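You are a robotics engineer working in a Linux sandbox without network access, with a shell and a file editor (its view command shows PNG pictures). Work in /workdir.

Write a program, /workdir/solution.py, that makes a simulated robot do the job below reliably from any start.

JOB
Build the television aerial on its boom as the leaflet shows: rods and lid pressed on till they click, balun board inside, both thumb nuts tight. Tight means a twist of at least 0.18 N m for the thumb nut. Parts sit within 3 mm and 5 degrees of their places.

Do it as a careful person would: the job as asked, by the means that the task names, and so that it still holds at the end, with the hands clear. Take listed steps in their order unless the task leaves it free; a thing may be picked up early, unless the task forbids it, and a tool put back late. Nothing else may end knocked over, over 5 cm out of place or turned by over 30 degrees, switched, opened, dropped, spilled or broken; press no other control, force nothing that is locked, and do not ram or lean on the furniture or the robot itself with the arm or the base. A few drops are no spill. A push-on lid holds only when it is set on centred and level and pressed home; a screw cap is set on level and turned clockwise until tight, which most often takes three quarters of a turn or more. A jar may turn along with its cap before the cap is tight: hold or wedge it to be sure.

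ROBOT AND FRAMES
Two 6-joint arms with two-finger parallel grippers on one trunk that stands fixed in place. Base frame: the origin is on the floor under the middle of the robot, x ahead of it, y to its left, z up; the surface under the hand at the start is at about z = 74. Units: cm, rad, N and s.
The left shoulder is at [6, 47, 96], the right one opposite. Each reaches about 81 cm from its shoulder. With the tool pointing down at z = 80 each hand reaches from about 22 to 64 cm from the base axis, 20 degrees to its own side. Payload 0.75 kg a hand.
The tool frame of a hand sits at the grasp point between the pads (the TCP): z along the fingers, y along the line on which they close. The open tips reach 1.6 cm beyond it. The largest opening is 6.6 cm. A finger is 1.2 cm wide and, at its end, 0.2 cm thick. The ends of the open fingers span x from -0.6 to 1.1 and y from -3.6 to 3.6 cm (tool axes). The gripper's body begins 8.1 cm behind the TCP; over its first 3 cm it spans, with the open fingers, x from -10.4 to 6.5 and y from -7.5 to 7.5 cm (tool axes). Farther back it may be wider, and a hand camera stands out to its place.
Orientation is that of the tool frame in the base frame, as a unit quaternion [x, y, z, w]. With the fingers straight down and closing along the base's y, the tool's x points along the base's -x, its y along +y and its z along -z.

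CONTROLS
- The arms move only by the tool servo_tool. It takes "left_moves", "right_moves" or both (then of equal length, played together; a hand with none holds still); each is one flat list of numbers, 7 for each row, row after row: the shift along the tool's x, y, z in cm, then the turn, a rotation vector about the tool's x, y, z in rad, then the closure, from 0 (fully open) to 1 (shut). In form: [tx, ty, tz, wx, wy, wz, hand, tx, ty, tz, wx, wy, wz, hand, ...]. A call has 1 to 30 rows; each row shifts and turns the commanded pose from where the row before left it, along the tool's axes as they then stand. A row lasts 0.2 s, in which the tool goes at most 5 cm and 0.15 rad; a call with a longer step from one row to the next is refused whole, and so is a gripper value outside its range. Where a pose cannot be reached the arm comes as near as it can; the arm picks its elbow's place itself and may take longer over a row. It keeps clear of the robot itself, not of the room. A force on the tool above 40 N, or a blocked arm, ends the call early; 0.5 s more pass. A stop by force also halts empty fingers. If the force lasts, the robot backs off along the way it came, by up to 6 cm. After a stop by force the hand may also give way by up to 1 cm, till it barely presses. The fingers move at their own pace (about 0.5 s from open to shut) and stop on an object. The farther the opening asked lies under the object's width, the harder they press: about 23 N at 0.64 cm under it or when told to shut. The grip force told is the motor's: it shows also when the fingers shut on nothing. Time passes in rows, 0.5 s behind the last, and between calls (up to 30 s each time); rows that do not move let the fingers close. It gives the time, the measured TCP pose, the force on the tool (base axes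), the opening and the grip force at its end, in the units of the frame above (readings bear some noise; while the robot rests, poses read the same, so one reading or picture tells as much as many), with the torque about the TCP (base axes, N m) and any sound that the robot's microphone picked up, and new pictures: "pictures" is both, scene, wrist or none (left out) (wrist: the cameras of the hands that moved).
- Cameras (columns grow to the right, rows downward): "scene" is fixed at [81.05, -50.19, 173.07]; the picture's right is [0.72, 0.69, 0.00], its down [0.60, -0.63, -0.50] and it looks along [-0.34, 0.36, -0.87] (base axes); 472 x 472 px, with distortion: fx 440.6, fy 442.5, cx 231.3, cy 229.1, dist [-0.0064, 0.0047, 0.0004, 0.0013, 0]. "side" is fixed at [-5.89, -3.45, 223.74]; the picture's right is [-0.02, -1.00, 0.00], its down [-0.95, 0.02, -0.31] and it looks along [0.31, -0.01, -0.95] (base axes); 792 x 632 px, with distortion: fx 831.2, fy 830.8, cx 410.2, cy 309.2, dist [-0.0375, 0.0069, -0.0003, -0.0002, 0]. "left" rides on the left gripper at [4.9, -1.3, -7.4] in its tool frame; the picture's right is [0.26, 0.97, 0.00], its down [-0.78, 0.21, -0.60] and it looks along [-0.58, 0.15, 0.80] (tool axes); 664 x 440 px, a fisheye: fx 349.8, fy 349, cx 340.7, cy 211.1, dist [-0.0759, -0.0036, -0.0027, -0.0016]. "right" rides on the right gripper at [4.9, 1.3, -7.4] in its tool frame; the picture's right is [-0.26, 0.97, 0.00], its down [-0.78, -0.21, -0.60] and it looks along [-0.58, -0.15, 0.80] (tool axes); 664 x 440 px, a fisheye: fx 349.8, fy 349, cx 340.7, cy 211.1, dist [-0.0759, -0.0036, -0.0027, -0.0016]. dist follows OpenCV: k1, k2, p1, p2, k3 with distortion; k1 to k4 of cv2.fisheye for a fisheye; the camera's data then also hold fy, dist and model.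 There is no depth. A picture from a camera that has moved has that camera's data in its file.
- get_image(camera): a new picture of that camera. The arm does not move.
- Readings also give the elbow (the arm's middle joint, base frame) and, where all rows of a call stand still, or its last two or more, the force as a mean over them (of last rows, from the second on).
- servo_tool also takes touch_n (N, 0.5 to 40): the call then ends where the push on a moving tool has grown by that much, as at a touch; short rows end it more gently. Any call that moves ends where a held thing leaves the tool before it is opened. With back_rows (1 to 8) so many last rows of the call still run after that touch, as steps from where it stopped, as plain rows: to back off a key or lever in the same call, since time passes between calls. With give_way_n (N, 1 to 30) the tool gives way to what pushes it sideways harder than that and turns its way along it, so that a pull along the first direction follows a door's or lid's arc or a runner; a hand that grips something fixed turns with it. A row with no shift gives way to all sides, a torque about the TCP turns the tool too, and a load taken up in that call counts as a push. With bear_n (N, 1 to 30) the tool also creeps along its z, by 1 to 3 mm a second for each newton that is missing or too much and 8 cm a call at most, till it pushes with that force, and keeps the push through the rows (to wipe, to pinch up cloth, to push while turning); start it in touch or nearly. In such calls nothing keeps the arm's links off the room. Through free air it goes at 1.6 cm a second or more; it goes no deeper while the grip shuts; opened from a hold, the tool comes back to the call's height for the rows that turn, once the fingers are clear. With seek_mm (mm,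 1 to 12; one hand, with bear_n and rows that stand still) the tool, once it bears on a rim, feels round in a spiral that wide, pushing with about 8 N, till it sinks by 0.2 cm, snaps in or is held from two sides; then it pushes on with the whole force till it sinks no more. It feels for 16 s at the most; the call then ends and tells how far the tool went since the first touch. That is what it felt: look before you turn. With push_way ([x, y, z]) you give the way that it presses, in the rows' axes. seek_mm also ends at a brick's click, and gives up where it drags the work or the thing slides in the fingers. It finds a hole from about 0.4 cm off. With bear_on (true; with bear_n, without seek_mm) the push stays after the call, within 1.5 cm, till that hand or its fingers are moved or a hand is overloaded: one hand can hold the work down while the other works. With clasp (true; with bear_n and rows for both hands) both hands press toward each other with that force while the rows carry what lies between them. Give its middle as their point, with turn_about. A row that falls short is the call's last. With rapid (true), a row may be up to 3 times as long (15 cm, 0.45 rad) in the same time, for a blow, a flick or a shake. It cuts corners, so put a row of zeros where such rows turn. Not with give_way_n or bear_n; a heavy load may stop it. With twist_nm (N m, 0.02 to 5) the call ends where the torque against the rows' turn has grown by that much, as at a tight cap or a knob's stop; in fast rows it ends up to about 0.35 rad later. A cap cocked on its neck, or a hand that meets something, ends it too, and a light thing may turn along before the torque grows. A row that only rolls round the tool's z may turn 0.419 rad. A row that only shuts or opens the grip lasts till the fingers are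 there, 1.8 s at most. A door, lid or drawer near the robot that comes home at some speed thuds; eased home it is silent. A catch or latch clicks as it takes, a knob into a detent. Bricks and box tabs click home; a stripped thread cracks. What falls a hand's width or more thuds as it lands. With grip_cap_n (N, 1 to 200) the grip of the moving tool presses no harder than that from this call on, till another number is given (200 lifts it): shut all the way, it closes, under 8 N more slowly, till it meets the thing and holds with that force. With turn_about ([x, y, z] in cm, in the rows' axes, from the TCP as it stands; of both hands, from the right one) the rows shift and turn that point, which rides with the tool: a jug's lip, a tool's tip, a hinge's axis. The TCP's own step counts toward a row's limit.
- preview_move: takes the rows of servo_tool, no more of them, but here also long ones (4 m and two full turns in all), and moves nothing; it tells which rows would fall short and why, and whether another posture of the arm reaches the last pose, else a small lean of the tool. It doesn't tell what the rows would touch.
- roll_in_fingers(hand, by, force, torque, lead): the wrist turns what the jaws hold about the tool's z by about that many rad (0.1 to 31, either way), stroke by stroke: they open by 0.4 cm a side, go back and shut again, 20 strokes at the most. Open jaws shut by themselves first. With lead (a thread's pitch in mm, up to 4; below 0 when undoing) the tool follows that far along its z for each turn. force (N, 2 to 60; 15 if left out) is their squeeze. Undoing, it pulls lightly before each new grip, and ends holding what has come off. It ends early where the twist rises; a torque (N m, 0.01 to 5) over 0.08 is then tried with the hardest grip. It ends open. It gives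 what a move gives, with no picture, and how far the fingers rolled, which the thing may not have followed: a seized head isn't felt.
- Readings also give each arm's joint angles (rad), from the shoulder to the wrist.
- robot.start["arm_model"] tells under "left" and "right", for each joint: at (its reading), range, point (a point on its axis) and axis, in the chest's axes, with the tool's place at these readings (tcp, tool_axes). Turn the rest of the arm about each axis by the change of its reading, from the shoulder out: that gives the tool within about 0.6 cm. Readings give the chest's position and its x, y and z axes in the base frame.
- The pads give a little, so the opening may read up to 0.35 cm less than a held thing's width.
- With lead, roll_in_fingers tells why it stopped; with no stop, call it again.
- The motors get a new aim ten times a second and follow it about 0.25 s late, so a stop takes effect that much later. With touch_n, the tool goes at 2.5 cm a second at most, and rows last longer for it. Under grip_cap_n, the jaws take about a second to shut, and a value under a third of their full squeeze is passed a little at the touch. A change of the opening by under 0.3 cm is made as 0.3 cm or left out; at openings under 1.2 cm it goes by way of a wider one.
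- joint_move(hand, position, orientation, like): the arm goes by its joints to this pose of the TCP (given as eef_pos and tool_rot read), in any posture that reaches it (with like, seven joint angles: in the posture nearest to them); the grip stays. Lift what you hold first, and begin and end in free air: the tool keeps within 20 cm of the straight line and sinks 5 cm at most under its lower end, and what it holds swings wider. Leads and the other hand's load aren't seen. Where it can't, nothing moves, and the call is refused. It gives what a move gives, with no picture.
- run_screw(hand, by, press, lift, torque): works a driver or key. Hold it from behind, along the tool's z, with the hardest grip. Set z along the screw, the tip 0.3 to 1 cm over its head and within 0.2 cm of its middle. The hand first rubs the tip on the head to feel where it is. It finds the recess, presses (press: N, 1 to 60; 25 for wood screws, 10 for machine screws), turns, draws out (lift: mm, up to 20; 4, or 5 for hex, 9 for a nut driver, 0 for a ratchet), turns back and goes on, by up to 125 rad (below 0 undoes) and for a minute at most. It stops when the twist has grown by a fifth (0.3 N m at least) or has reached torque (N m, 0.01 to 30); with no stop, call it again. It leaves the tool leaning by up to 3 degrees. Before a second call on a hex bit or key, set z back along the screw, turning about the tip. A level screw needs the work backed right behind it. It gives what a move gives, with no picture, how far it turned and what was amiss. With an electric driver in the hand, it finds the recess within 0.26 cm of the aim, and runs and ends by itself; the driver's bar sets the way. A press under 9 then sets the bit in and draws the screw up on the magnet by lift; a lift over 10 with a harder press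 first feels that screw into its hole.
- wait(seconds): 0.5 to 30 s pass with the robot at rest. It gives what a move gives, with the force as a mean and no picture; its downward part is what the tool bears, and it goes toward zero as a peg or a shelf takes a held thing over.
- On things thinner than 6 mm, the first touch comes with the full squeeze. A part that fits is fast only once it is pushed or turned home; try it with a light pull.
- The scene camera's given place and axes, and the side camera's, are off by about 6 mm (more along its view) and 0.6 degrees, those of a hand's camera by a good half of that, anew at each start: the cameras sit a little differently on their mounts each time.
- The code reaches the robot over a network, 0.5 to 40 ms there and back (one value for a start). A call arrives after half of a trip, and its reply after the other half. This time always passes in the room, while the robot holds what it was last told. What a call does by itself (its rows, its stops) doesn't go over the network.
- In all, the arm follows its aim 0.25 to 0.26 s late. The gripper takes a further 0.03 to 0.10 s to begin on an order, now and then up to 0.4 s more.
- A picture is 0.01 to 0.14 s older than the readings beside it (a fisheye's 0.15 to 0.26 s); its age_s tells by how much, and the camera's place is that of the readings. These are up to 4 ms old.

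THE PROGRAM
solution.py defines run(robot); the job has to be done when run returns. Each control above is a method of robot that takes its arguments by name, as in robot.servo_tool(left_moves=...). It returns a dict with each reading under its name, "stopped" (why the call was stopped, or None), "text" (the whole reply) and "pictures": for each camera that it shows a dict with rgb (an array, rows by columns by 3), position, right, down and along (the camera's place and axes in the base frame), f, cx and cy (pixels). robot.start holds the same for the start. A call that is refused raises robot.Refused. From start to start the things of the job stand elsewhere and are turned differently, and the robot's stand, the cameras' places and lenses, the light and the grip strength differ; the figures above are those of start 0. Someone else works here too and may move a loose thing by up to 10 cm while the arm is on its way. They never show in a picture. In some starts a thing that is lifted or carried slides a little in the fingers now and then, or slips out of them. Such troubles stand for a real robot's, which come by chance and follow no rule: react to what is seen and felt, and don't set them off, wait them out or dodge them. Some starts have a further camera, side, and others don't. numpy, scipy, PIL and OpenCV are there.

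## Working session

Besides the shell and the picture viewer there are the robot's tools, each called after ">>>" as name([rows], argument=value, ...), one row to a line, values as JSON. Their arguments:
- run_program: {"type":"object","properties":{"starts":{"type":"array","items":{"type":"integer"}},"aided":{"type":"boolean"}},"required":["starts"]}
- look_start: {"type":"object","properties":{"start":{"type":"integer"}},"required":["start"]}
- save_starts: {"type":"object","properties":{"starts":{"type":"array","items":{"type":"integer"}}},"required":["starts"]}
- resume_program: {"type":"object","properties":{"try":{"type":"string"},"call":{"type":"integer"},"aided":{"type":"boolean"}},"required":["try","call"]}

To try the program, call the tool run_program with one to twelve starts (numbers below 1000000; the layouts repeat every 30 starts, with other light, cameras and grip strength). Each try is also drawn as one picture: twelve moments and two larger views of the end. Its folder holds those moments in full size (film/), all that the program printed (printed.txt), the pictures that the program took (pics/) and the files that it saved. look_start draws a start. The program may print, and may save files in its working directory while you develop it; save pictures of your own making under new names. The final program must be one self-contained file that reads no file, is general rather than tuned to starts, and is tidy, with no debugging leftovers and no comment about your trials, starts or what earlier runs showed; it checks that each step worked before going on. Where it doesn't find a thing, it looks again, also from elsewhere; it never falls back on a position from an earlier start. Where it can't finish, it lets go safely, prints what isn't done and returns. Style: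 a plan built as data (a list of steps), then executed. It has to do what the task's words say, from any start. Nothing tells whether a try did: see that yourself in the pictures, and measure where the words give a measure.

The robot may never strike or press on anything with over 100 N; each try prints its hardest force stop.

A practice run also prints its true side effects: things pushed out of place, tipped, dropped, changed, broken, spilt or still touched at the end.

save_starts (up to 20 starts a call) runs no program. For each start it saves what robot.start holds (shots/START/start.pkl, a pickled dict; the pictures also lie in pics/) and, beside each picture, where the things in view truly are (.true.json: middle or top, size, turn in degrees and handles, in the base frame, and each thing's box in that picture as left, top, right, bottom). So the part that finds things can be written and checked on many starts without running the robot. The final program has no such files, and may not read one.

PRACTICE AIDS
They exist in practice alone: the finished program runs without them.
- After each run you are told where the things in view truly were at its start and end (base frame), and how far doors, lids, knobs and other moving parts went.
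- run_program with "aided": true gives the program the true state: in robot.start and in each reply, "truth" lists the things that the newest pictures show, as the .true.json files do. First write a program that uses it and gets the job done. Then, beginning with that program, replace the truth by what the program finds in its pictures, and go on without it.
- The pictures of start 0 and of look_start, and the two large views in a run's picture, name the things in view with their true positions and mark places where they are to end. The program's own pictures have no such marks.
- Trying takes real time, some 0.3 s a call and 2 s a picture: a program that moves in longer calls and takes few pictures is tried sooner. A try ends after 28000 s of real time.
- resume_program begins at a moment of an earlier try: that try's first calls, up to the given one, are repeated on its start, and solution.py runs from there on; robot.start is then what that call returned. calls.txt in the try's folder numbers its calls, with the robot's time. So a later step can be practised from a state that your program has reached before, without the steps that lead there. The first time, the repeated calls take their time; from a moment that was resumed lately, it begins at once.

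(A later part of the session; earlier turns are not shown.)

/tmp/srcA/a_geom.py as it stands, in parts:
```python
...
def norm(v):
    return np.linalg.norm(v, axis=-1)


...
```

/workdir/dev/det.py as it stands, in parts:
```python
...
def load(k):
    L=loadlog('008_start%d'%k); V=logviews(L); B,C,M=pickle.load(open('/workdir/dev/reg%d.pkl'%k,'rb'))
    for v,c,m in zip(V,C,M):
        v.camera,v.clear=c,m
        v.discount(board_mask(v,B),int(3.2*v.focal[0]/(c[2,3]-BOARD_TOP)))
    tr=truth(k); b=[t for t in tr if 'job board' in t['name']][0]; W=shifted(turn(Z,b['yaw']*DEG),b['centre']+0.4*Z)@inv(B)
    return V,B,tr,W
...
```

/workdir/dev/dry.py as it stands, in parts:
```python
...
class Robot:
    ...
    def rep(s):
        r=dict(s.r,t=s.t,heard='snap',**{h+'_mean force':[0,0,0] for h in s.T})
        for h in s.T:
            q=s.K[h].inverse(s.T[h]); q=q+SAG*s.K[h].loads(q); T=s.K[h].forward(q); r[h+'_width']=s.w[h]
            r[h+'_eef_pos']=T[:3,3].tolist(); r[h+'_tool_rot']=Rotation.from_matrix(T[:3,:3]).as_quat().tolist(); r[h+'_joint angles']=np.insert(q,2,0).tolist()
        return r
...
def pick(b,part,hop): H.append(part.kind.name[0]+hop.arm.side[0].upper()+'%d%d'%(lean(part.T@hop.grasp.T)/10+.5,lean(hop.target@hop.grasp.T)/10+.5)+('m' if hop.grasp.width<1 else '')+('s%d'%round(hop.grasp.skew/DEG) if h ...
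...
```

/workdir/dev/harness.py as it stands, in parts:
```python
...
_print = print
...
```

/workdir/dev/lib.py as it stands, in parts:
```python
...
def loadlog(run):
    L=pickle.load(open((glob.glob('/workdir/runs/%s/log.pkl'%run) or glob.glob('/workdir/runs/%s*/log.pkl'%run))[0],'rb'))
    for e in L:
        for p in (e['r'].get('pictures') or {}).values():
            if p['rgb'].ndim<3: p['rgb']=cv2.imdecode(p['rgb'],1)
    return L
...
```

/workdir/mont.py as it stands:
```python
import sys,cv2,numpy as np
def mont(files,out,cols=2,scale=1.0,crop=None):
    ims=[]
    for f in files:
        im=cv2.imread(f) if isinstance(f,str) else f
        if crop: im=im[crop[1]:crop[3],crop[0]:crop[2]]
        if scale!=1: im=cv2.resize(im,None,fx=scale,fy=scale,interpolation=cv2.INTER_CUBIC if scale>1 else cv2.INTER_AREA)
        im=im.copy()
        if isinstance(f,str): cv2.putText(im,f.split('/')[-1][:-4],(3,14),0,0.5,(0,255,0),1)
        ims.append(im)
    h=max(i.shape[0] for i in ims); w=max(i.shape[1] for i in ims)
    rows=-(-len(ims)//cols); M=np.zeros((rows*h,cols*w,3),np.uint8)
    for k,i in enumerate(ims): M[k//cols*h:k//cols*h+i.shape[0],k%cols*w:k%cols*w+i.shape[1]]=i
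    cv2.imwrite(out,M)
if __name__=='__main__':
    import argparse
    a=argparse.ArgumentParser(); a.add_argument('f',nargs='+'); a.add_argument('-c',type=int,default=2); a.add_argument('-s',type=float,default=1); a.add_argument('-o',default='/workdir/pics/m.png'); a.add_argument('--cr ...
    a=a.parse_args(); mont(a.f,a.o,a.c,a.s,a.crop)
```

```bash
cd /workdir && sed -n 260,470p src/j_work.py; cat src/k_run.py; cat dev/harness.py; cat dev/lib.py dev/multi.py dev/sum.sh
```

```text
        T, resting = raised(arm.tool, 0.3), arm.tool @ self.hold
        arm.set_opening(arm.width + 0.7)
        if arm.line(T):
            arm.settle(T)
        arm.set_opening(0)
        self.hold = inv(arm.tool) @ resting

    def press_on(self, arm, seat):
        """Presses the part on till it clicks."""
        arm.clicked = False
        T = self.lower(arm, seat, self.held.kind.gates)
        if self.height(arm, seat) > 0.3:
            arm.line(raised(T, 0.1), 0.5)
        if not self.press_till_click(arm, seat, (6, 14, 20)) and self.height(arm, seat) < 0.25:
            self.take_higher(arm)
        if not (arm.clicked or self.press_till_click(arm, seat, (14, 23, 32))):
            self.back_off(arm, seat)
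            raise Setback(f'the {self.held.kind.name} does not click')

    def rest_on(self, arm, seat):
        """Lets the part down till its seat bears it."""
        T = self.lower(arm, seat, self.held.kind.gates)
        arm.line(raised(T, 0.05), 0.5)
        self.lean_on(arm, seat, 2)
        if self.height(arm, seat) > 0.3:
            self.back_off(arm, seat)
            raise Setback(f'the {self.held.kind.name} does not go home')

    def screw_on(self, arm, seat):
        """Starts the nut on its stud, and turns it down stroke by stroke till it is tight."""
        grip = frame(carry(seat, NUT_GRIP_HEIGHT * Z), (seat @ inv(self.hold))[:3, 1], -Z)
        back, forth = self.bench.space(self.held).sweep(arm, grip, NUT_OPENING)
        print('sweep', back, forth)
        turns = [seat @ turn(Z, -a) for a in (np.clip(forth - 1.2, back, 0), min(forth, 1.2))]
        self.lower(arm, turns[0], NUT.gates)
        for S in turns:
            self.lean_on(arm, S, 2)
        begin, idle = grip @ turn(Z, back), [0.08]
        for _ in range(3):
            if not self.spin_down(arm, begin, forth - back, idle):
                break
            if self.tighten(arm, begin, forth - back, np.median(idle)):
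                return
        self.back_off(arm, seat)
        raise Setback('the thumb nut does not get tight')

    @staticmethod
    def regrip(arm, begin, within):
        """Lets go of the nut, rolls back to where a stroke begins, and takes it anew."""
        arm.set_opening(NUT_OPENING)
        arm.regain_step()
        arm.roll(arm.sign * (arm.joints_for(begin)[5] - arm.command[5]))
        arm.settle(begin, within, 3, upright=0.4)
        arm.set_opening(0)

    def spin_down(self, arm, begin, stroke, idle):
        """Turns the nut till it meets its seat, and notes the twist that the joint reads while it runs free."""
        for turned in np.arange(0, NUT_MOST_TURN, max(stroke, 0.5)):
            self.regrip(arm, begin, 0.15 if turned else 0.1)
            if not arm.roll(stroke, 0.4 if turned + stroke < 27 else 0.2, twist_nm=0.1):
                print('stroke stop', turned, arm.twist, np.round(idle, 2), arm.reply['stopped'])
                return True
            idle.append(arm.twist)
        return False

    def tighten(self, arm, begin, stroke, idle):
        """Turns on in small steps till the twist is well over the mark, or the fingers slip with enough of it."""
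        self.regrip(arm, begin, 0.1)
        twists = []
        for _ in range(min(16, int(stroke / 0.05))):
            arm.roll(0.05)
            twists.append(arm.twist - idle)
            if sum(twists[-2:]) / 2 > TIGHT + 0.11:
                break
        print('twists', idle, np.round(twists, 2), arm.width)
        return sum(twists[-3:]) / 3 > TIGHT + 0.03

    def fit_on(self, part, hop, fasten):
        """Takes the part, fastens it on its seat, and checks that it has stayed there."""
        arm, seat, name = hop.arm, hop.target, part.kind.name
        self.pick(part, hop)
        self.shunned.append((arm, seat @ hop.grasp.T))
        if not self.carry_over(arm, seat, (part.kind.gates[0] + 1) * Z):
            raise Setback(f'cannot make out how the {name} is held')
        fasten(self, arm, seat)
        part.T = seat
        self.let_go(arm, min(hop.grasp.width + 0.8, OPENING))
        find = self.bench.find_on_seat(part, self.bench.look(arm, held=part), seat)
        print('FITTED', mm(log6(inv(seat) @ find.T)), find[1:])
        if find.fill < 0.3:
            part.doubted = True
            raise Setback(f'the {name} has not stayed in its place')
        far, turned = gap(seat @ pose(part.kind.shape.centre), find.T @ pose(part.kind.shape.centre))
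        if fasten is Builder.rest_on and convincing(find) and (far > 0.35 or turned > 5 * DEG):
            part.T = find.T
            raise Setback(f'the {name} sits askew')
        part.fitted = True
        self.shunned.pop()

    # Steps

    def seats(self, step):
        return [self.bench.board @ pose(seat) for seat in step.seats]

    def open_seats(self, step):
        return [T for T in self.seats(step)
                if not any(p.fitted and p.kind is step.kind and gap(p.T, T)[0] < 1 for p in self.bench.parts)]

    def early_hop(self, part):
        """A carry that the part needs now, because the aerial would stand in the way by the time of its turn; or None."""
        bench, kind = self.bench, part.kind
        last = max(k for k, step in enumerate(self.plan) if step.kind is kind)
        built = [(step.kind.shape, T) for step in self.plan[:last] for T in self.seats(step)]
        seats = self.open_seats(self.plan[last])
        goals = [End(T, Space(bench.board, bench.fixtures + built)) for T in seats]
        built += [(kind.shape, T) for T in self.seats(self.plan[last]) if len(seats) > 1]
        gone = [p for p in bench.loose() if p.kind not in [step.kind for step in self.plan[last + 1:]]]
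        then = bench.space(part, *gone, more=built)
        late = plan_hops(self.arms, kind, [End(part.T, then)], goals, then)
        if late and late.cost < 11.5 * len(late.hops) + 3:
            return None
        early = plan_harder(self.arms, kind, [End(part.T, bench.space(part))], goals, bench.space(part, more=built), self.shunned)
        return early.hops[0] if early and len(early.hops) > 1 and (not late or early.cost < late.cost - 3) else None

    def look_ahead(self):
        """Moves the loose parts that would get out of reach to where they can be had later."""
        def distance(part):
            return abs(carry(inv(self.bench.board), part.T[:3, 3])[1])

        for part in sorted(self.bench.loose(), key=distance, reverse=True):
            if not part.vetted:
                hop = self.early_hop(part)
                if hop:
                    self.move(part, hop)
                part.vetted = True

    def best_chain(self, step, *ignored):
        bench, loose = self.bench, self.bench.loose(step.kind)
        space = bench.space(*ignored)
        return loose and (plan_hops if ignored else plan_harder)(
            self.arms, step.kind, [End(p.T, bench.space(p, *ignored)) for p in loose],
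            [End(T, space) for T in self.open_seats(step)], space, self.shunned)

    def make_room(self, step):
        """Moves aside a part that keeps the hands from the step's parts, their seats or a place in between."""
        bench = self.bench
        spots = np.array([T[:3, 3] for T in [p.T for p in bench.loose(step.kind)] + self.open_seats(step)])
        others = [p for p in bench.loose() if p.kind is not step.kind]
        for part in sorted(others, key=lambda p: norm(carry(p.T, p.kind.shape.cloud)[:, None] - spots).min()):
            chain = self.best_chain(step, part)
            if chain:
                needed = [thing for hop in chain.hops for T in (hop.source, hop.target)
                          for thing in ((step.kind.shape, T), (hand_solid(hop.grasp.opening), T @ hop.grasp.T))]
                source = End(part.T, bench.space(part))
                aside = plan_harder(self.arms, part.kind, [source], [], bench.space(more=needed), self.shunned)
                if aside:
                    self.move(part, aside.hops[0])
                    part.vetted = True
                    return
        for part in bench.loose(step.kind):
            part.doubted = True
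        raise Setback(f'no way to bring a {step.kind.name} to its place')

    def advance(self, step):
        """Does the first carry of the best chain that brings one more of the step's parts to its seat."""
        chain = self.best_chain(step)
        if not chain:
            return self.make_room(step)
        part, hop = self.bench.loose(step.kind)[chain.first], chain.hops[0]
        if len(chain.hops) > 1:
            self.move(part, hop)
            part.vetted = True
        else:
            self.fit_on(part, hop, step.fasten)

    def complete(self, step):
        """Works at a step till all its seats are filled, or till too many carries and setbacks have come without a gain."""
        effort, stuck = Counter(), 0
        while (left := len(self.open_seats(step))) and effort[left] < PATIENCE:
            effort[left] += 1
            try:
                if self.held:
                    stuck += 1
                    self.empty_hand(plainly=stuck > 2)
                stuck = 0
                self.clear_doubts()
                self.look_ahead()
                self.advance(step)
            except Setback as setback:
                print(f'{step.what}: {setback}')
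                effort[left] += 1
        return not left

    def withdraw(self):
        """Lets go of whatever is held, and takes the hands clear."""
        for last_resort in (False, True):
            try:
                if self.held and last_resort:
                    self.active.line(raised(self.active.tool, BOARD_TOP + 3 - self.active.tool[2, 3]), 0.5, touch_n=10)
                    self.let_go(self.active, OPENING)
                elif self.held:
                    self.empty_hand(plainly=True)
                return self.park()
            except Setback as setback:
                print(f'withdrawing: {setback}')
        self.active.line(raised(self.active.tool, 12))


PLAN = [
    Step('press on the four short rods', SHORT_ROD, [(x, 0, 7.4) for x in HOLES[:4]], Builder.press_on),
    Step('press on the four long rods', LONG_ROD, [(x, 0, 7.4) for x in HOLES[4:]], Builder.press_on),
    Step('set the dipole on its stud', DIPOLE, [(12.5, 0, 7.5)], Builder.rest_on),
    Step("tighten the dipole's thumb nut", NUT, [(STUDS[0], 0, 9.3)], Builder.screw_on),
    Step('lay the balun board in', BALUN, [(12.5, 0, 9.25)], Builder.rest_on),
    Step('press on the lid', LID, [(12.5, 0, 9.6)], Builder.press_on),
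    Step('set the reflector on its stud', REFLECTOR, [(21.4, 0, 3.4)], Builder.rest_on),
    Step("tighten the reflector's thumb nut", NUT, [(STUDS[1], 0, 9.3)], Builder.screw_on),
]


def run(robot):
    builder = Builder(robot, PLAN)
    builder.survey()
    for number, step in enumerate(PLAN):
        if not builder.complete(step):
            print('Not done:', '; '.join(left.what for left in PLAN[number:]))
            break
    builder.withdraw()


# ---- development harness
import pickle, time, io, os, traceback
np.set_printoptions(suppress=True, linewidth=200, precision=2)
class Rec:
    """robot proxy that logs every call"""
    def __init__(s, robot):
        s._r = robot; s.start = robot.start; s.Refused = robot.Refused; s.log = [dict(call='start', args={}, r=robot.start, notes=[])]; s.offset = 0; s.states = {}; s.limit = 2600
    def __getattr__(s, name):
        f = getattr(s._r, name)
        def g(**kw):
            if s.log[-1]['r'].get('t', 0) > s.limit: raise SystemExit('time cap')
            t = time.time(); r = f(**kw); s.log.append(dict(call=name, args=kw, r=r, notes=[], real=time.time() - t)); return r
        return g
    @property
    def n(s): return s.offset + len(s.log) - 1
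    def note(s, **kw): s.log[-1]['notes'].append(kw)
    def say(s, *a): s.note(say=' '.join(str(x) for x in a))
    def save(s):
        L = []
        for e in s.log:
            r = dict(e['r']); 
            if r.get('pictures'): r['pictures'] = {k: dict(p, rgb=cv2.imencode('.png', p['rgb'])[1]) for k, p in r['pictures'].items()}
            L.append(dict(e, r=r))
        pickle.dump(L, open('log.pkl', 'wb')); pickle.dump(s.states, open('states.pkl', 'wb'))
        with open('trace.txt', 'w') as f:
            for i, e in enumerate(s.log):
                r = e['r']
                if r.get('stopped'): f.write('%d %.0f STOP %s\n' % (i + s.offset, r.get('t', 0), r['stopped']))
                for k in r:
                    if 'sound' in k or 'hear' in k: f.write('%d %.0f SOUND %s %s\n' % (i + s.offset, r.get('t', 0), k, r[k]))
                for n in e['notes']:
                    if 'say' in n: f.write('%d %.0f %s\n' % (i + s.offset, r.get('t', 0), n['say']))
REC = None
KIND = {k.name: k for k in KINDS}
def snapshot(b):
    return pickle.loads(pickle.dumps(dict(arms=[{k: v for k, v in a.__dict__.items() if k not in ('robot', 'reply')} for a in b.arms], board=b.bench.board, leaflet=b.bench.fixtures[1][1],
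        parts=[dict(p.__dict__, kind=p.kind.name) for p in b.bench.parts], active=b.active and b.arms.index(b.active),
        held=b.held and b.bench.parts.index(b.held), hold=b.hold, taken_at=b.taken_at)))
def make_bench(board, leaflet=None):
    b = Bench.__new__(Bench); leaflet = board @ pose([0, 22, -.8]) if leaflet is None else leaflet
    b.board, b.parts, b.certainty, b.fixtures, b.sky = board, [], 1, [(BOOM, board), (LEAFLET, leaflet)], Space(raised(board, 12.5), [(LEAFLET, raised(leaflet, 8))])
    return b
def restore(robot, s):
    b = Builder.__new__(Builder); b.robot, b.plan, b.shunned = robot, PLAN, []
    b.wanted = {kind: sum(len(step.seats) for step in PLAN if step.kind is kind) for kind in KINDS}
    b.arms = []
    for d in s['arms']:
        a = Arm.__new__(Arm); a.__dict__.update(pickle.loads(pickle.dumps(d))); a.robot, a.reply = robot, getattr(robot, 'start', None); b.arms.append(a)
    b.bench = make_bench(s['board'], s.get('leaflet'))
    for d in s['parts']:
        p = Part(KIND[d['kind']], d['T']); p.__dict__.update(dict(d, kind=p.kind)); b.bench.parts.append(p)
    b.active = None if s['active'] is None else b.arms[s['active']]
    b.held = None if s['held'] is None else b.bench.parts[s['held']]; b.hold = s['hold']; b.taken_at = s.get('taken_at')
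    return b
def hook(cls, name, before=None, after=None):
    static = isinstance(cls.__dict__[name], staticmethod); f = getattr(cls, name)
    def g(*a, **kw):
        c = before(*a, **kw) if before and REC else None
        r = f(*a, **kw)
        if after and REC: after(r, c, *a, **kw)
        return r
    setattr(cls, name, staticmethod(g) if static else g)
def mm(d): return '[%s|%s]' % (' '.join('%.1f' % (10 * x) for x in d[:3]), ' '.join('%.1f' % (x / DEG) for x in d[3:]))
def lean(T): return int(angle(T[:3, 2], -Z) / DEG)
def keep(b, **kw): REC.states[REC.n] = dict(snapshot(b), **kw)
def _pick(b, part, hop): REC.say('PICK', part.kind.name, hop.arm.side, 'at', part.T[:2, 3].round(), 'lean', lean(part.T @ hop.grasp.T), lean(hop.target @ hop.grasp.T), 'w', hop.grasp.width, 'to', hop.target[:3, 3].round())
def _reg(r, c, bench, arm, view, others=(), seed=0):
    if others: REC.note(view=arm.side, camera=view.camera, things=[(p.kind.name, p.T) for p in bench.parts], board=bench.board, leaflet=bench.fixtures[1][1], seat=arm.seat, q=view.q); d = log6(inv(c) @ view.camera); (norm(d[:3]) > .3 or norm(d[3:]) > .6 * DEG) and REC.say('  reg', int(r), mm(d))
def _exact(r, c, bench, part, view):
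    f = refine(part.kind, part.T, [view], bench.board, bench.things(part)); REC.note(part=(part.kind.name, part.T)); REC.say('  exact', r, mm(log6(inv(c) @ part.T)), 'sup %.2f fill %.2f n %d' % (f.support, f.fill, f.edges))
def _hold(r, c, bench, arm, view, kind, hold):
    REC.note(hold=(kind.name, hold if r is None else r.T), hold0=hold); REC.say('  hold', None if r is None else mm(log6(inv(pose(FINGERTIP)) @ r.T @ inv(hold) @ pose(FINGERTIP))) + ' sup %.2f fill %.2f n %d' % (r.support, r.fill, r.edges), 'w', arm.width)
def _settle(r, c, arm, T, *a, **k): REC.note(settle=(REC.n - c, log6(inv(T) @ arm.tool)))
hook(Builder, 'pick', _pick); hook(Builder, 'advance', lambda b, step: keep(b, at='advance'))
hook(Builder, 'check_hold', lambda b, arm: keep(b, at='hold'))
hook(Bench, 'register', lambda bench, arm, view, *a, **k: arm.camera_at(view.q), _reg)
hook(Bench, 'place_exactly', lambda bench, part, view: part.T, _exact); hook(Bench, 'find_hold', None, _hold)
hook(Arm, 'settle', lambda *a, **k: REC.n, _settle)
hook(Bench, 'take_stock', None, lambda r, c, bench, *a, **k: REC.say('stock', len(bench.parts)))
hook(Bench, 'calibrate', None, lambda r, c, bench, arm, views: REC.say('calibrated', arm.side, int(r), len(views), arm.error[:3], arm.error[ZEROS] / DEG))
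_print = print
def print(*a):
    REC.say(*a) if REC else _print(*a)
def harness(robot, main, resume=None):
    global REC
    REC = Rec(robot)
    try:
        if resume:
            REC.offset = resume[1]; main(restore(REC, pickle.load(open('/workdir/runs/%s/states.pkl' % resume[0], 'rb'))[resume[1]]))
        else: main(REC)
    except BaseException: REC.say(traceback.format_exc()); _print(traceback.format_exc()[-600:])
    finally: REC.save()
import sys,glob,json; sys.path.append('/workdir')
for _f in sorted(glob.glob(__import__('os').environ.get('SRC','/workdir/src')+'/*.py'))+['/workdir/dev/harness.py']: exec(compile(open(_f).read(),_f,'exec'))
from mont import mont
def loadlog(run):
    L=pickle.load(open((glob.glob('/workdir/runs/%s/log.pkl'%run) or glob.glob('/workdir/runs/%s*/log.pkl'%run))[0],'rb'))
    for e in L:
        for p in (e['r'].get('pictures') or {}).values():
            if p['rgb'].ndim<3: p['rgb']=cv2.imdecode(p['rgb'],1)
    return L
def loadstart(k): return pickle.load(open('/workdir/shots/%d/start.pkl'%k,'rb'))
def truth(k):
    T={}
    for c in('scene','side','left','right'):
        for t in json.load(open('/workdir/shots/%d/pics/000_%s.true.json'%(k%30,c)))['things']: T[json.dumps({a:b for a,b in t.items() if 'box' not in a},sort_keys=True)]=t
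    return list(T.values())
def big(rgb,s=2,g=0.75): return cv2.resize((255*(rgb[:,:,::-1]/255.)**g).astype(np.uint8),None,fx=s,fy=s,interpolation=cv2.INTER_CUBIC)
def dots(im,uv,s,col=(0,255,0),r=6):
    for u in (np.asarray(uv)+0.5)*s-0.5:
        if np.abs(u).max()<5000: cv2.circle(im,(int(round(u[0]*8)),int(round(u[1]*8))),r,col,-1,cv2.LINE_AA,3)
    return im
def commands(L):
    """per entry: side, q before, q after, command before, command after, rows"""
    K={s:Kinematics(L[0]['r'],s) for s in('left','right')}; C={s:K[s].read_pose(L[0]['r']) for s in K}; Q={s:K[s].inverse(C[s]) for s in K}; out=[]
    for i,e in enumerate(L):
        for s in K:
            c0=K[s].inverse(C[s]); n=0
            if e['call']=='joint_move' and e['args']['hand']==s: C[s]=pose(e['args']['position'],Rotation.from_quat(e['args']['orientation']).as_matrix()); n=-1
            elif s+'_moves' in e['args']:
                for r in np.reshape(e['args'][s+'_moves'],(-1,7)): C[s]=C[s]@exp6(r[:6]); n+=1
            if n:
                q=K[s].inverse(K[s].read_pose(e['r'])); out.append(dict(i=i,side=s,q0=Q[s],q=q,c0=c0,c=K[s].inverse(C[s]),n=n,F=e['r'][s+'_ft_force'],M=e['r'][s+'_wrist_torque'],K=K[s])); Q[s]=q
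    return out
def logviews(L):
    out=[]
    for p,e in zip(L,L[1:]):
        for n in e['notes']:
            if 'view' in n:
                s=n['view']; v=View(e['r']['pictures'][s]); v.side=s; v.width=p['r'][s+'_width']; v.reply=p['r']; v.wild=n.get('wild'); out.append(v)
    return out
def overlay(v,things,s=1.0,g=0.7,col=(0,255,0),im=None,camera=None):
    if im is None: im=big(v.rgb,s,g)
    cam=Belief(v.camera if camera is None else camera); S=[Sight(v,cam,sh,Belief(T)) for sh,T in things]
    for x in S: dots(im,edge_points(x,S)[3],s,col)
    return im
def shown(e,s=1.0,g=0.75,crop=None,things=True):
    """overlay of what the program believed in a logged picture"""
    N={}
    for n in e['notes']: N.update(n)
    side=N.get('view') or list(e['r']['pictures'])[0]; v=View(e['r']['pictures'][side]); im=big(v.rgb,s,g)
    if 'camera' in N and things:
        th=[(BOARD,N['board']),(BOOM,N['board'])]+[(KIND[k].shape,T) for k,T in N['things'] if not('hold' in N and norm(T[:3,3]-N['camera'][:3,3])<14 and k==N['hold'][0] and T[2,3]>76.3)]
        overlay(v,th,s,im=im,camera=N['camera'])
        if 'part' in N: overlay(v,[(KIND[N['part'][0]].shape,N['part'][1])],s,col=(0,255,255),im=im,camera=N['camera'])
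        if 'hold' in N: overlay(v,[(KIND[N['hold'][0]].shape,N['hold'][1])],s,col=(255,0,255),im=im,camera=N['seat'])
    if crop: im=im[int(crop[1]*s):int(crop[3]*s),int(crop[0]*s):int(crop[2]*s)]
    return im
# multi.py RUN:call,call RUN:call ... [s=scale] [c=cols] [raw] [crop=x0,y0,x1,y1]
exec(open('/workdir/dev/lib.py').read())
O=dict(a.split('=') for a in sys.argv[1:] if '=' in a); ims=[]
for a in sys.argv[1:]:
    if ':' not in a: continue
    run,calls=a.split(':'); L=loadlog(run); off=int(O.get('off',0))
    for i in map(int,calls.split(',')):
        im=shown(L[i-off],float(O.get('s',1)),crop='crop' in O and list(map(int,O['crop'].split(','))),things='raw' not in sys.argv).copy(); cv2.putText(im,'%s %d'%(run,i),(5,20),0,0.5,(255,255,255),2); ims.append(im)
mont(ims,'/workdir/pics/m.png',int(O.get('c',2)))
for d in /workdir/runs/$1*; do echo "== $(basename $d) picks $(grep -c PICK $d/trace.txt) felt $(grep -c felt $d/trace.txt) press $(grep -c 'press [0-9]' $d/trace.txt)"; grep -v "PICK\|  hold \[\|  exact True\|  reg\|above \[\|below \[\|felt \[\|press [0-9]\|FITTED\|SOUND heard snap\|calibrated\|sweep\|STOP.*twist\|stroke stop" $d/trace.txt | cut -c1-160 | awk '!/stock/ || NR>1' | head -${2:-14}; done
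```

```bash
cd /workdir && awk '$1>=510 && $1<=600' runs/023_start53/trace.txt | cut -c1-170 | head -70; ls runs/023_start53/ runs/023_start53/film | head -40
```

```text
512 1064   hold [-0.0 0.0 -0.0|0.6 -0.1 -0.1] sup 0.87 fill 0.92 n 478 w 4.95
515 1069 PICK dipole right at [ 33. -13.] lean 0 0 w 2.6 to [ 45. -12.  82.]
519 1082   exact True [-0.5 -0.9 -1.9|0.1 -0.7 0.5] sup 0.92 fill 0.98 n 346
527 1092 STOP stopped in row 9 (right hand): the held thing left the tool; the commanded pose is now the measured one
527 1092 set the dipole on its stud: stopped on the way
534 1104 stock 13
539 1116 stock 13
543 1129 stock 14
543 1129 set the dipole on its stud: no way to bring a dipole to its place
548 1152 stock 14
548 1152 PICK dipole right at [40. -8.] lean 11 9 w 2.6 to [ 45. -12.  82.]
550 1160   exact True [-4.5 0.7 0.6|1.1 15.0 -0.2] sup 0.50 fill 0.97 n 306
550 1160 set the dipole on its stud: the dipole lies differently
550 1160 set the dipole on its stud: no way to bring a dipole to its place
554 1179 stock 14
554 1179 PICK dipole right at [40. -8.] lean 11 9 w 2.6 to [ 45. -12.  82.]
556 1187   exact False [0.0 0.0 0.0|0.0 0.0 0.0] sup 0.30 fill 0.97 n 300
556 1187 set the dipole on its stud: the dipole is not where it lay
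560 1199 stock 14
560 1199 PICK dipole right at [40. -8.] lean 11 9 w 2.6 to [ 45. -12.  82.]
562 1207   exact True [-4.9 0.7 0.5|0.9 15.8 -0.2] sup 0.52 fill 0.97 n 317
562 1207 set the dipole on its stud: the dipole lies differently
562 1207 set the dipole on its stud: no way to bring a dipole to its place
566 1224 stock 14
566 1224 PICK dipole right at [40. -8.] lean 20 19 w 2.6 to [ 45. -12.  82.]
569 1238   exact True [-2.8 -0.2 2.1|1.5 11.5 -0.0] sup 0.64 fill 0.98 n 354
569 1238 set the dipole on its stud: the dipole lies differently
569 1238 set the dipole on its stud: no way to bring a dipole to its place
573 1260 stock 14
573 1260 PICK dipole right at [40. -8.] lean 11 9 w 2.6 to [ 45. -12.  82.]
575 1269   exact False [0.0 0.0 0.0|0.0 0.0 0.0] sup 0.30 fill 0.91 n 307
575 1269 set the dipole on its stud: the dipole is not where it lay
579 1281 stock 14
579 1281 PICK dipole right at [40. -8.] lean 11 9 w 2.6 to [ 45. -12.  82.]
581 1290   exact True [-5.1 0.6 0.3|1.0 15.9 -0.2] sup 0.53 fill 0.97 n 294
581 1290 set the dipole on its stud: the dipole lies differently
581 1290 set the dipole on its stud: no way to bring a dipole to its place
585 1309 stock 14
585 1309 PICK dipole right at [40. -8.] lean 20 19 w 2.6 to [ 45. -12.  82.]
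588 1324   exact True [-2.6 -0.3 0.6|0.6 9.6 0.1] sup 0.61 fill 0.98 n 357
588 1324 set the dipole on its stud: the dipole lies differently
588 1324 Not done: set the dipole on its stud; tighten the dipole's thumb nut; lay the balun board in; press on the lid; set the reflector on its stud; tighten the reflec
runs/023_start53/:
calls.txt
film
film.png
log.pkl
pics
printed.txt
solution.py
states.pkl
trace.txt

runs/023_start53/film:
00_0s.png
01_39s.png
02_81s.png
03_140s.png
04_208s.png
05_313s.png
06_437s.png
07_598s.png
08_822s.png
09_965s.png
10_1143s.png
11_1334s.png
```

```bash
cd /workdir && export OMP_NUM_THREADS=1 && python dev/multi.py 023_start53:542,550,569,588 s=1.2 c=2
```

```text
Traceback (most recent call last):
  File "/workdir/dev/multi.py", line 8, in <module>
    im=shown(L[i-off],float(O.get('s',1)),crop='crop' in O and list(map(int,O['crop'].split(','))),things='raw' not in sys.argv).copy(); cv2.putText(im,'%s %d'%(run,i),(5,20),0,0.5,(255,255,255),2); ims.append(im)
       ~~~~~^^^^^^^^^^^^^^^^^^^^^^^^^^^^^^^^^^^^^^^^^^^^^^^^^^^^^^^^^^^^^^^^^^^^^^^^^^^^^^^^^^^^^^^^^^^^^^^^^^^^^^^^^^^^^^^^^^^^
  File "<string>", line 49, in shown
IndexError: list index out of range
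```

View /workdir/pics/m.png

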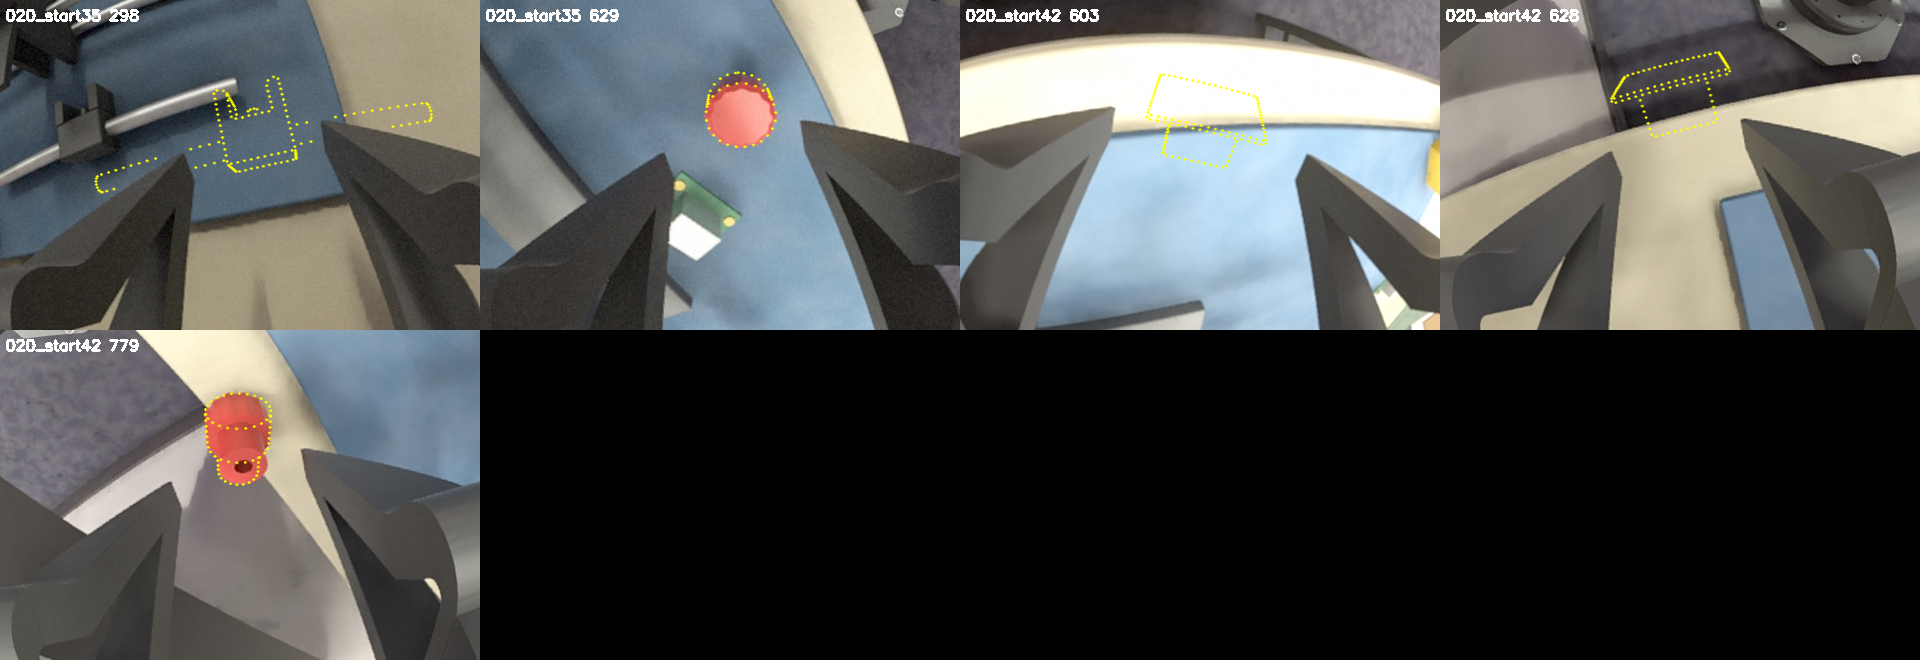

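```bash
cd /workdir && export OMP_NUM_THREADS=1 && python - <<'E'
exec(open('/workdir/dev/lib.py').read())
L=loadlog('023_start53')
_print([i for i,e in enumerate(L) if i>510 and e['r'].get('pictures')])
for i in (519,543,550):
    for t in L[i]['r'].get('truth') or []:
        if 'dipole' in str(t): _print(i,t)
E
python dev/multi.py 023_start53:543,550,569,588 s=1.2 c=2
```

```text
[512, 519, 532, 534, 537, 539, 541, 543, 546, 548, 550, 552, 554, 556, 558, 560, 562, 564, 566, 569, 571, 573, 575, 577, 579, 581, 583, 585, 588]
519 {'name': 'dipole', 'centre': [34.8, -10.2, 76.2], 'size': [8.2, 22.6, 2.8], 'yaw': 45.0, 'tilt': 0, 'foot_top_z': [74.8, 77.6]}
519 {'name': 'dipole lid', 'centre': [38.0, 23.9, 76.1], 'size': [5.0, 5.8, 2.6], 'yaw': 175.0, 'tilt': 0, 'foot_top_z': [74.8, 77.4]}
543 {'name': 'dipole', 'centre': [39.2, -6.6, 76.6], 'size': [8.2, 22.6, 2.8], 'yaw': -148.0, 'tilt': 165, 'foot_top_z': [72.9, 80.3]}
543 {'name': 'dipole lid', 'centre': [38.0, 23.9, 76.1], 'size': [5.0, 5.8, 2.6], 'yaw': 175.0, 'tilt': 0, 'foot_top_z': [74.8, 77.4]}
550 {'name': 'dipole', 'centre': [39.2, -6.6, 76.6], 'size': [8.2, 22.6, 2.8], 'yaw': -148.0, 'tilt': 165, 'foot_top_z': [72.9, 80.3]}
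550 {'name': 'dipole lid', 'centre': [38.0, 23.9, 76.1], 'size': [5.0, 5.8, 2.6], 'yaw': 175.0, 'tilt': 0, 'foot_top_z': [74.8, 77.4]}
```

View /workdir/pics/m.png

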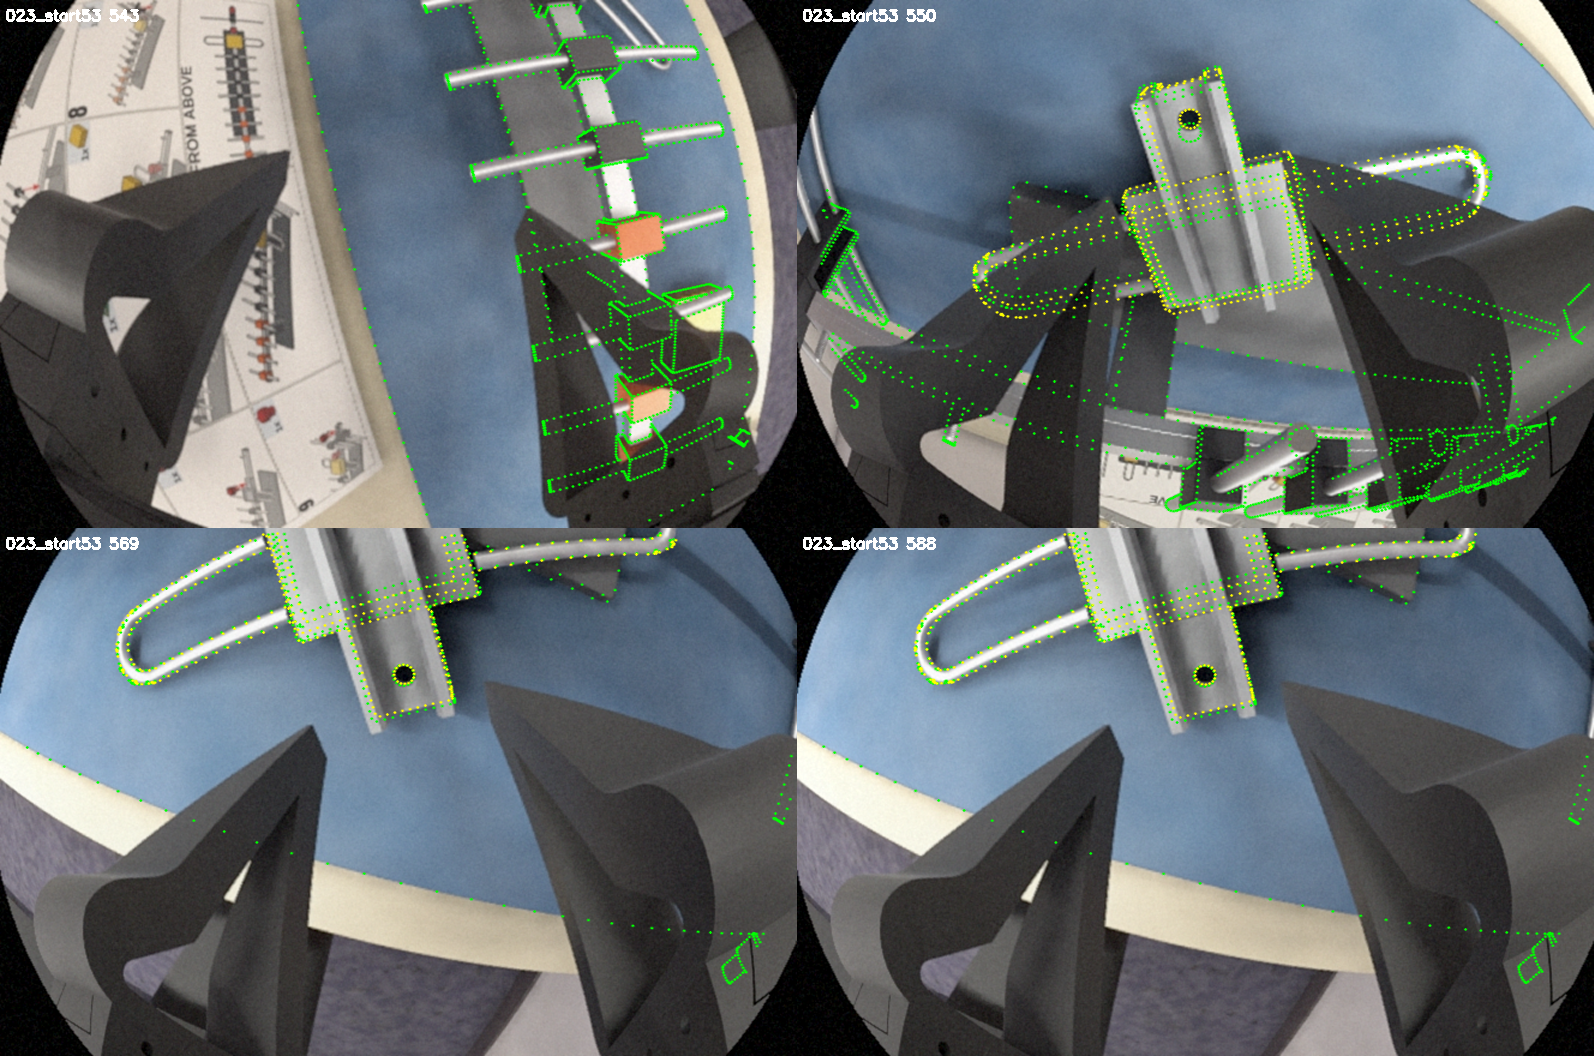

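```bash
cd /workdir && export OMP_NUM_THREADS=1 && grep -c "held thing left" runs/*/trace.txt; cat > dev/drops.py <<'E'
exec(open('/workdir/dev/lib.py').read())
for d in sorted(glob.glob('/workdir/runs/*/trace.txt')):
    run=d.split('/')[-2]
    if sys.argv[1:] and not any(run.startswith(a) for a in sys.argv[1:]): continue
    T=open(d).read().splitlines(); idx=[k for k,l in enumerate(T) if 'held thing left' in l]
    if not idx: continue
    L=pickle.load(open(d.replace('trace.txt','log.pkl'),'rb')); off=int(T[-1].split()[0])-len(L)+1 if int(T[0].split()[0])>60 else 0
    for k in idx:
        n=int(T[k].split()[0]); pick=[l for l in T[:k] if 'PICK' in l][-1]; name=' '.join(pick.split('PICK ')[1].split(' at ')[0].split()[:-1]); side=pick.split(' at ')[0].split()[-1]
        r=L[n-off]['r']; 
        def tr(rng):
            for i in rng:
                t=[t for t in (L[i]['r'].get('truth') or [])]
                if t: yield t
        before={(t['name'],tuple(t['centre'])) for T_ in tr(range(0,n-off)) for t in T_}
        new=[(t['name'],t['centre'],t['tilt']) for T_ in list(tr(range(n-off,len(L))))[:4] for t in T_ if not any(a==t['name'] and norm(np.subtract(b,t['centre']))<.5 for a,b in before)]
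        _print(run,n,T[k].split('STOP ')[1][:18],name,'pickno',sum('PICK' in l for l in T[:k]),'tcp',np.round(r[side+'_eef_pos']),'->',new[:1])
E
python dev/drops.py
```

```text
runs/010_start11/trace.txt:0
runs/011_start11/trace.txt:0
runs/012_start11/trace.txt:0
runs/013_start1/trace.txt:0
runs/013_start11/trace.txt:0
runs/014_start0/trace.txt:0
runs/015_start0/trace.txt:0
runs/016_start0/trace.txt:0
runs/016_start4/trace.txt:0
runs/017_start4/trace.txt:0
runs/018_start4/trace.txt:0
runs/019_start10/trace.txt:0
runs/019_start12/trace.txt:0
runs/019_start16/trace.txt:0
runs/019_start2/trace.txt:0
runs/020_start34/trace.txt:3
runs/020_start35/trace.txt:0
runs/020_start39/trace.txt:0
runs/020_start42/trace.txt:1
runs/020_start46/trace.txt:0
runs/021_start35/trace.txt:0
runs/021_start46/trace.txt:0
runs/022_start46/trace.txt:0
runs/023_start43/trace.txt:2
runs/023_start44/trace.txt:0
runs/023_start46/trace.txt:0
runs/023_start47/trace.txt:1
runs/023_start48/trace.txt:0
runs/023_start49/trace.txt:0
runs/023_start50/trace.txt:0
runs/023_start53/trace.txt:2
020_start34 160 stopped in row 7 ( short rod pickno 8 tcp [32. -7. 91.] -> [('short director rod', [35.1, -7.3, 76.5], 174)]
020_start34 302 stopped in row 6 ( short rod pickno 15 tcp [ 38. -48.  95.] -> [('short director rod', [39.1, -42.7, 75.7], 90)]
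020_start34 367 stopped in row 5 ( short rod pickno 19 tcp [ 34. -13.  82.] -> [('short director rod', [36.4, -7.4, 76.3], 180)]
020_start42 747 stopped in row 5 ( reflector pickno 31 tcp [ 48. -31.  97.] -> []
023_start43 400 stopped in row 8 ( dipole pickno 22 tcp [ 38. -19.  91.] -> [('dipole', [35.0, -18.2, 76.2], 180)]
023_start43 470 stopped in row 7 ( dipole pickno 26 tcp [ 39. -24.  91.] -> [('dipole', [41.2, -24.6, 77.0], 14)]
023_start47 92 stopped in row 5 ( short rod pickno 4 tcp [ 28. -46.  89.] -> [('short director rod', [25.0, -43.7, 74.9], 87)]
023_start53 177 stopped in row 7 ( short rod pickno 5 tcp [ 35. -21.  91.] -> [('short director rod', [32.3, -17.5, 75.7], 90)]
023_start53 527 stopped in row 9 ( dipole pickno 24 tcp [38. -9. 91.] -> [('dipole', [39.2, -6.6, 76.6], 165)]
```

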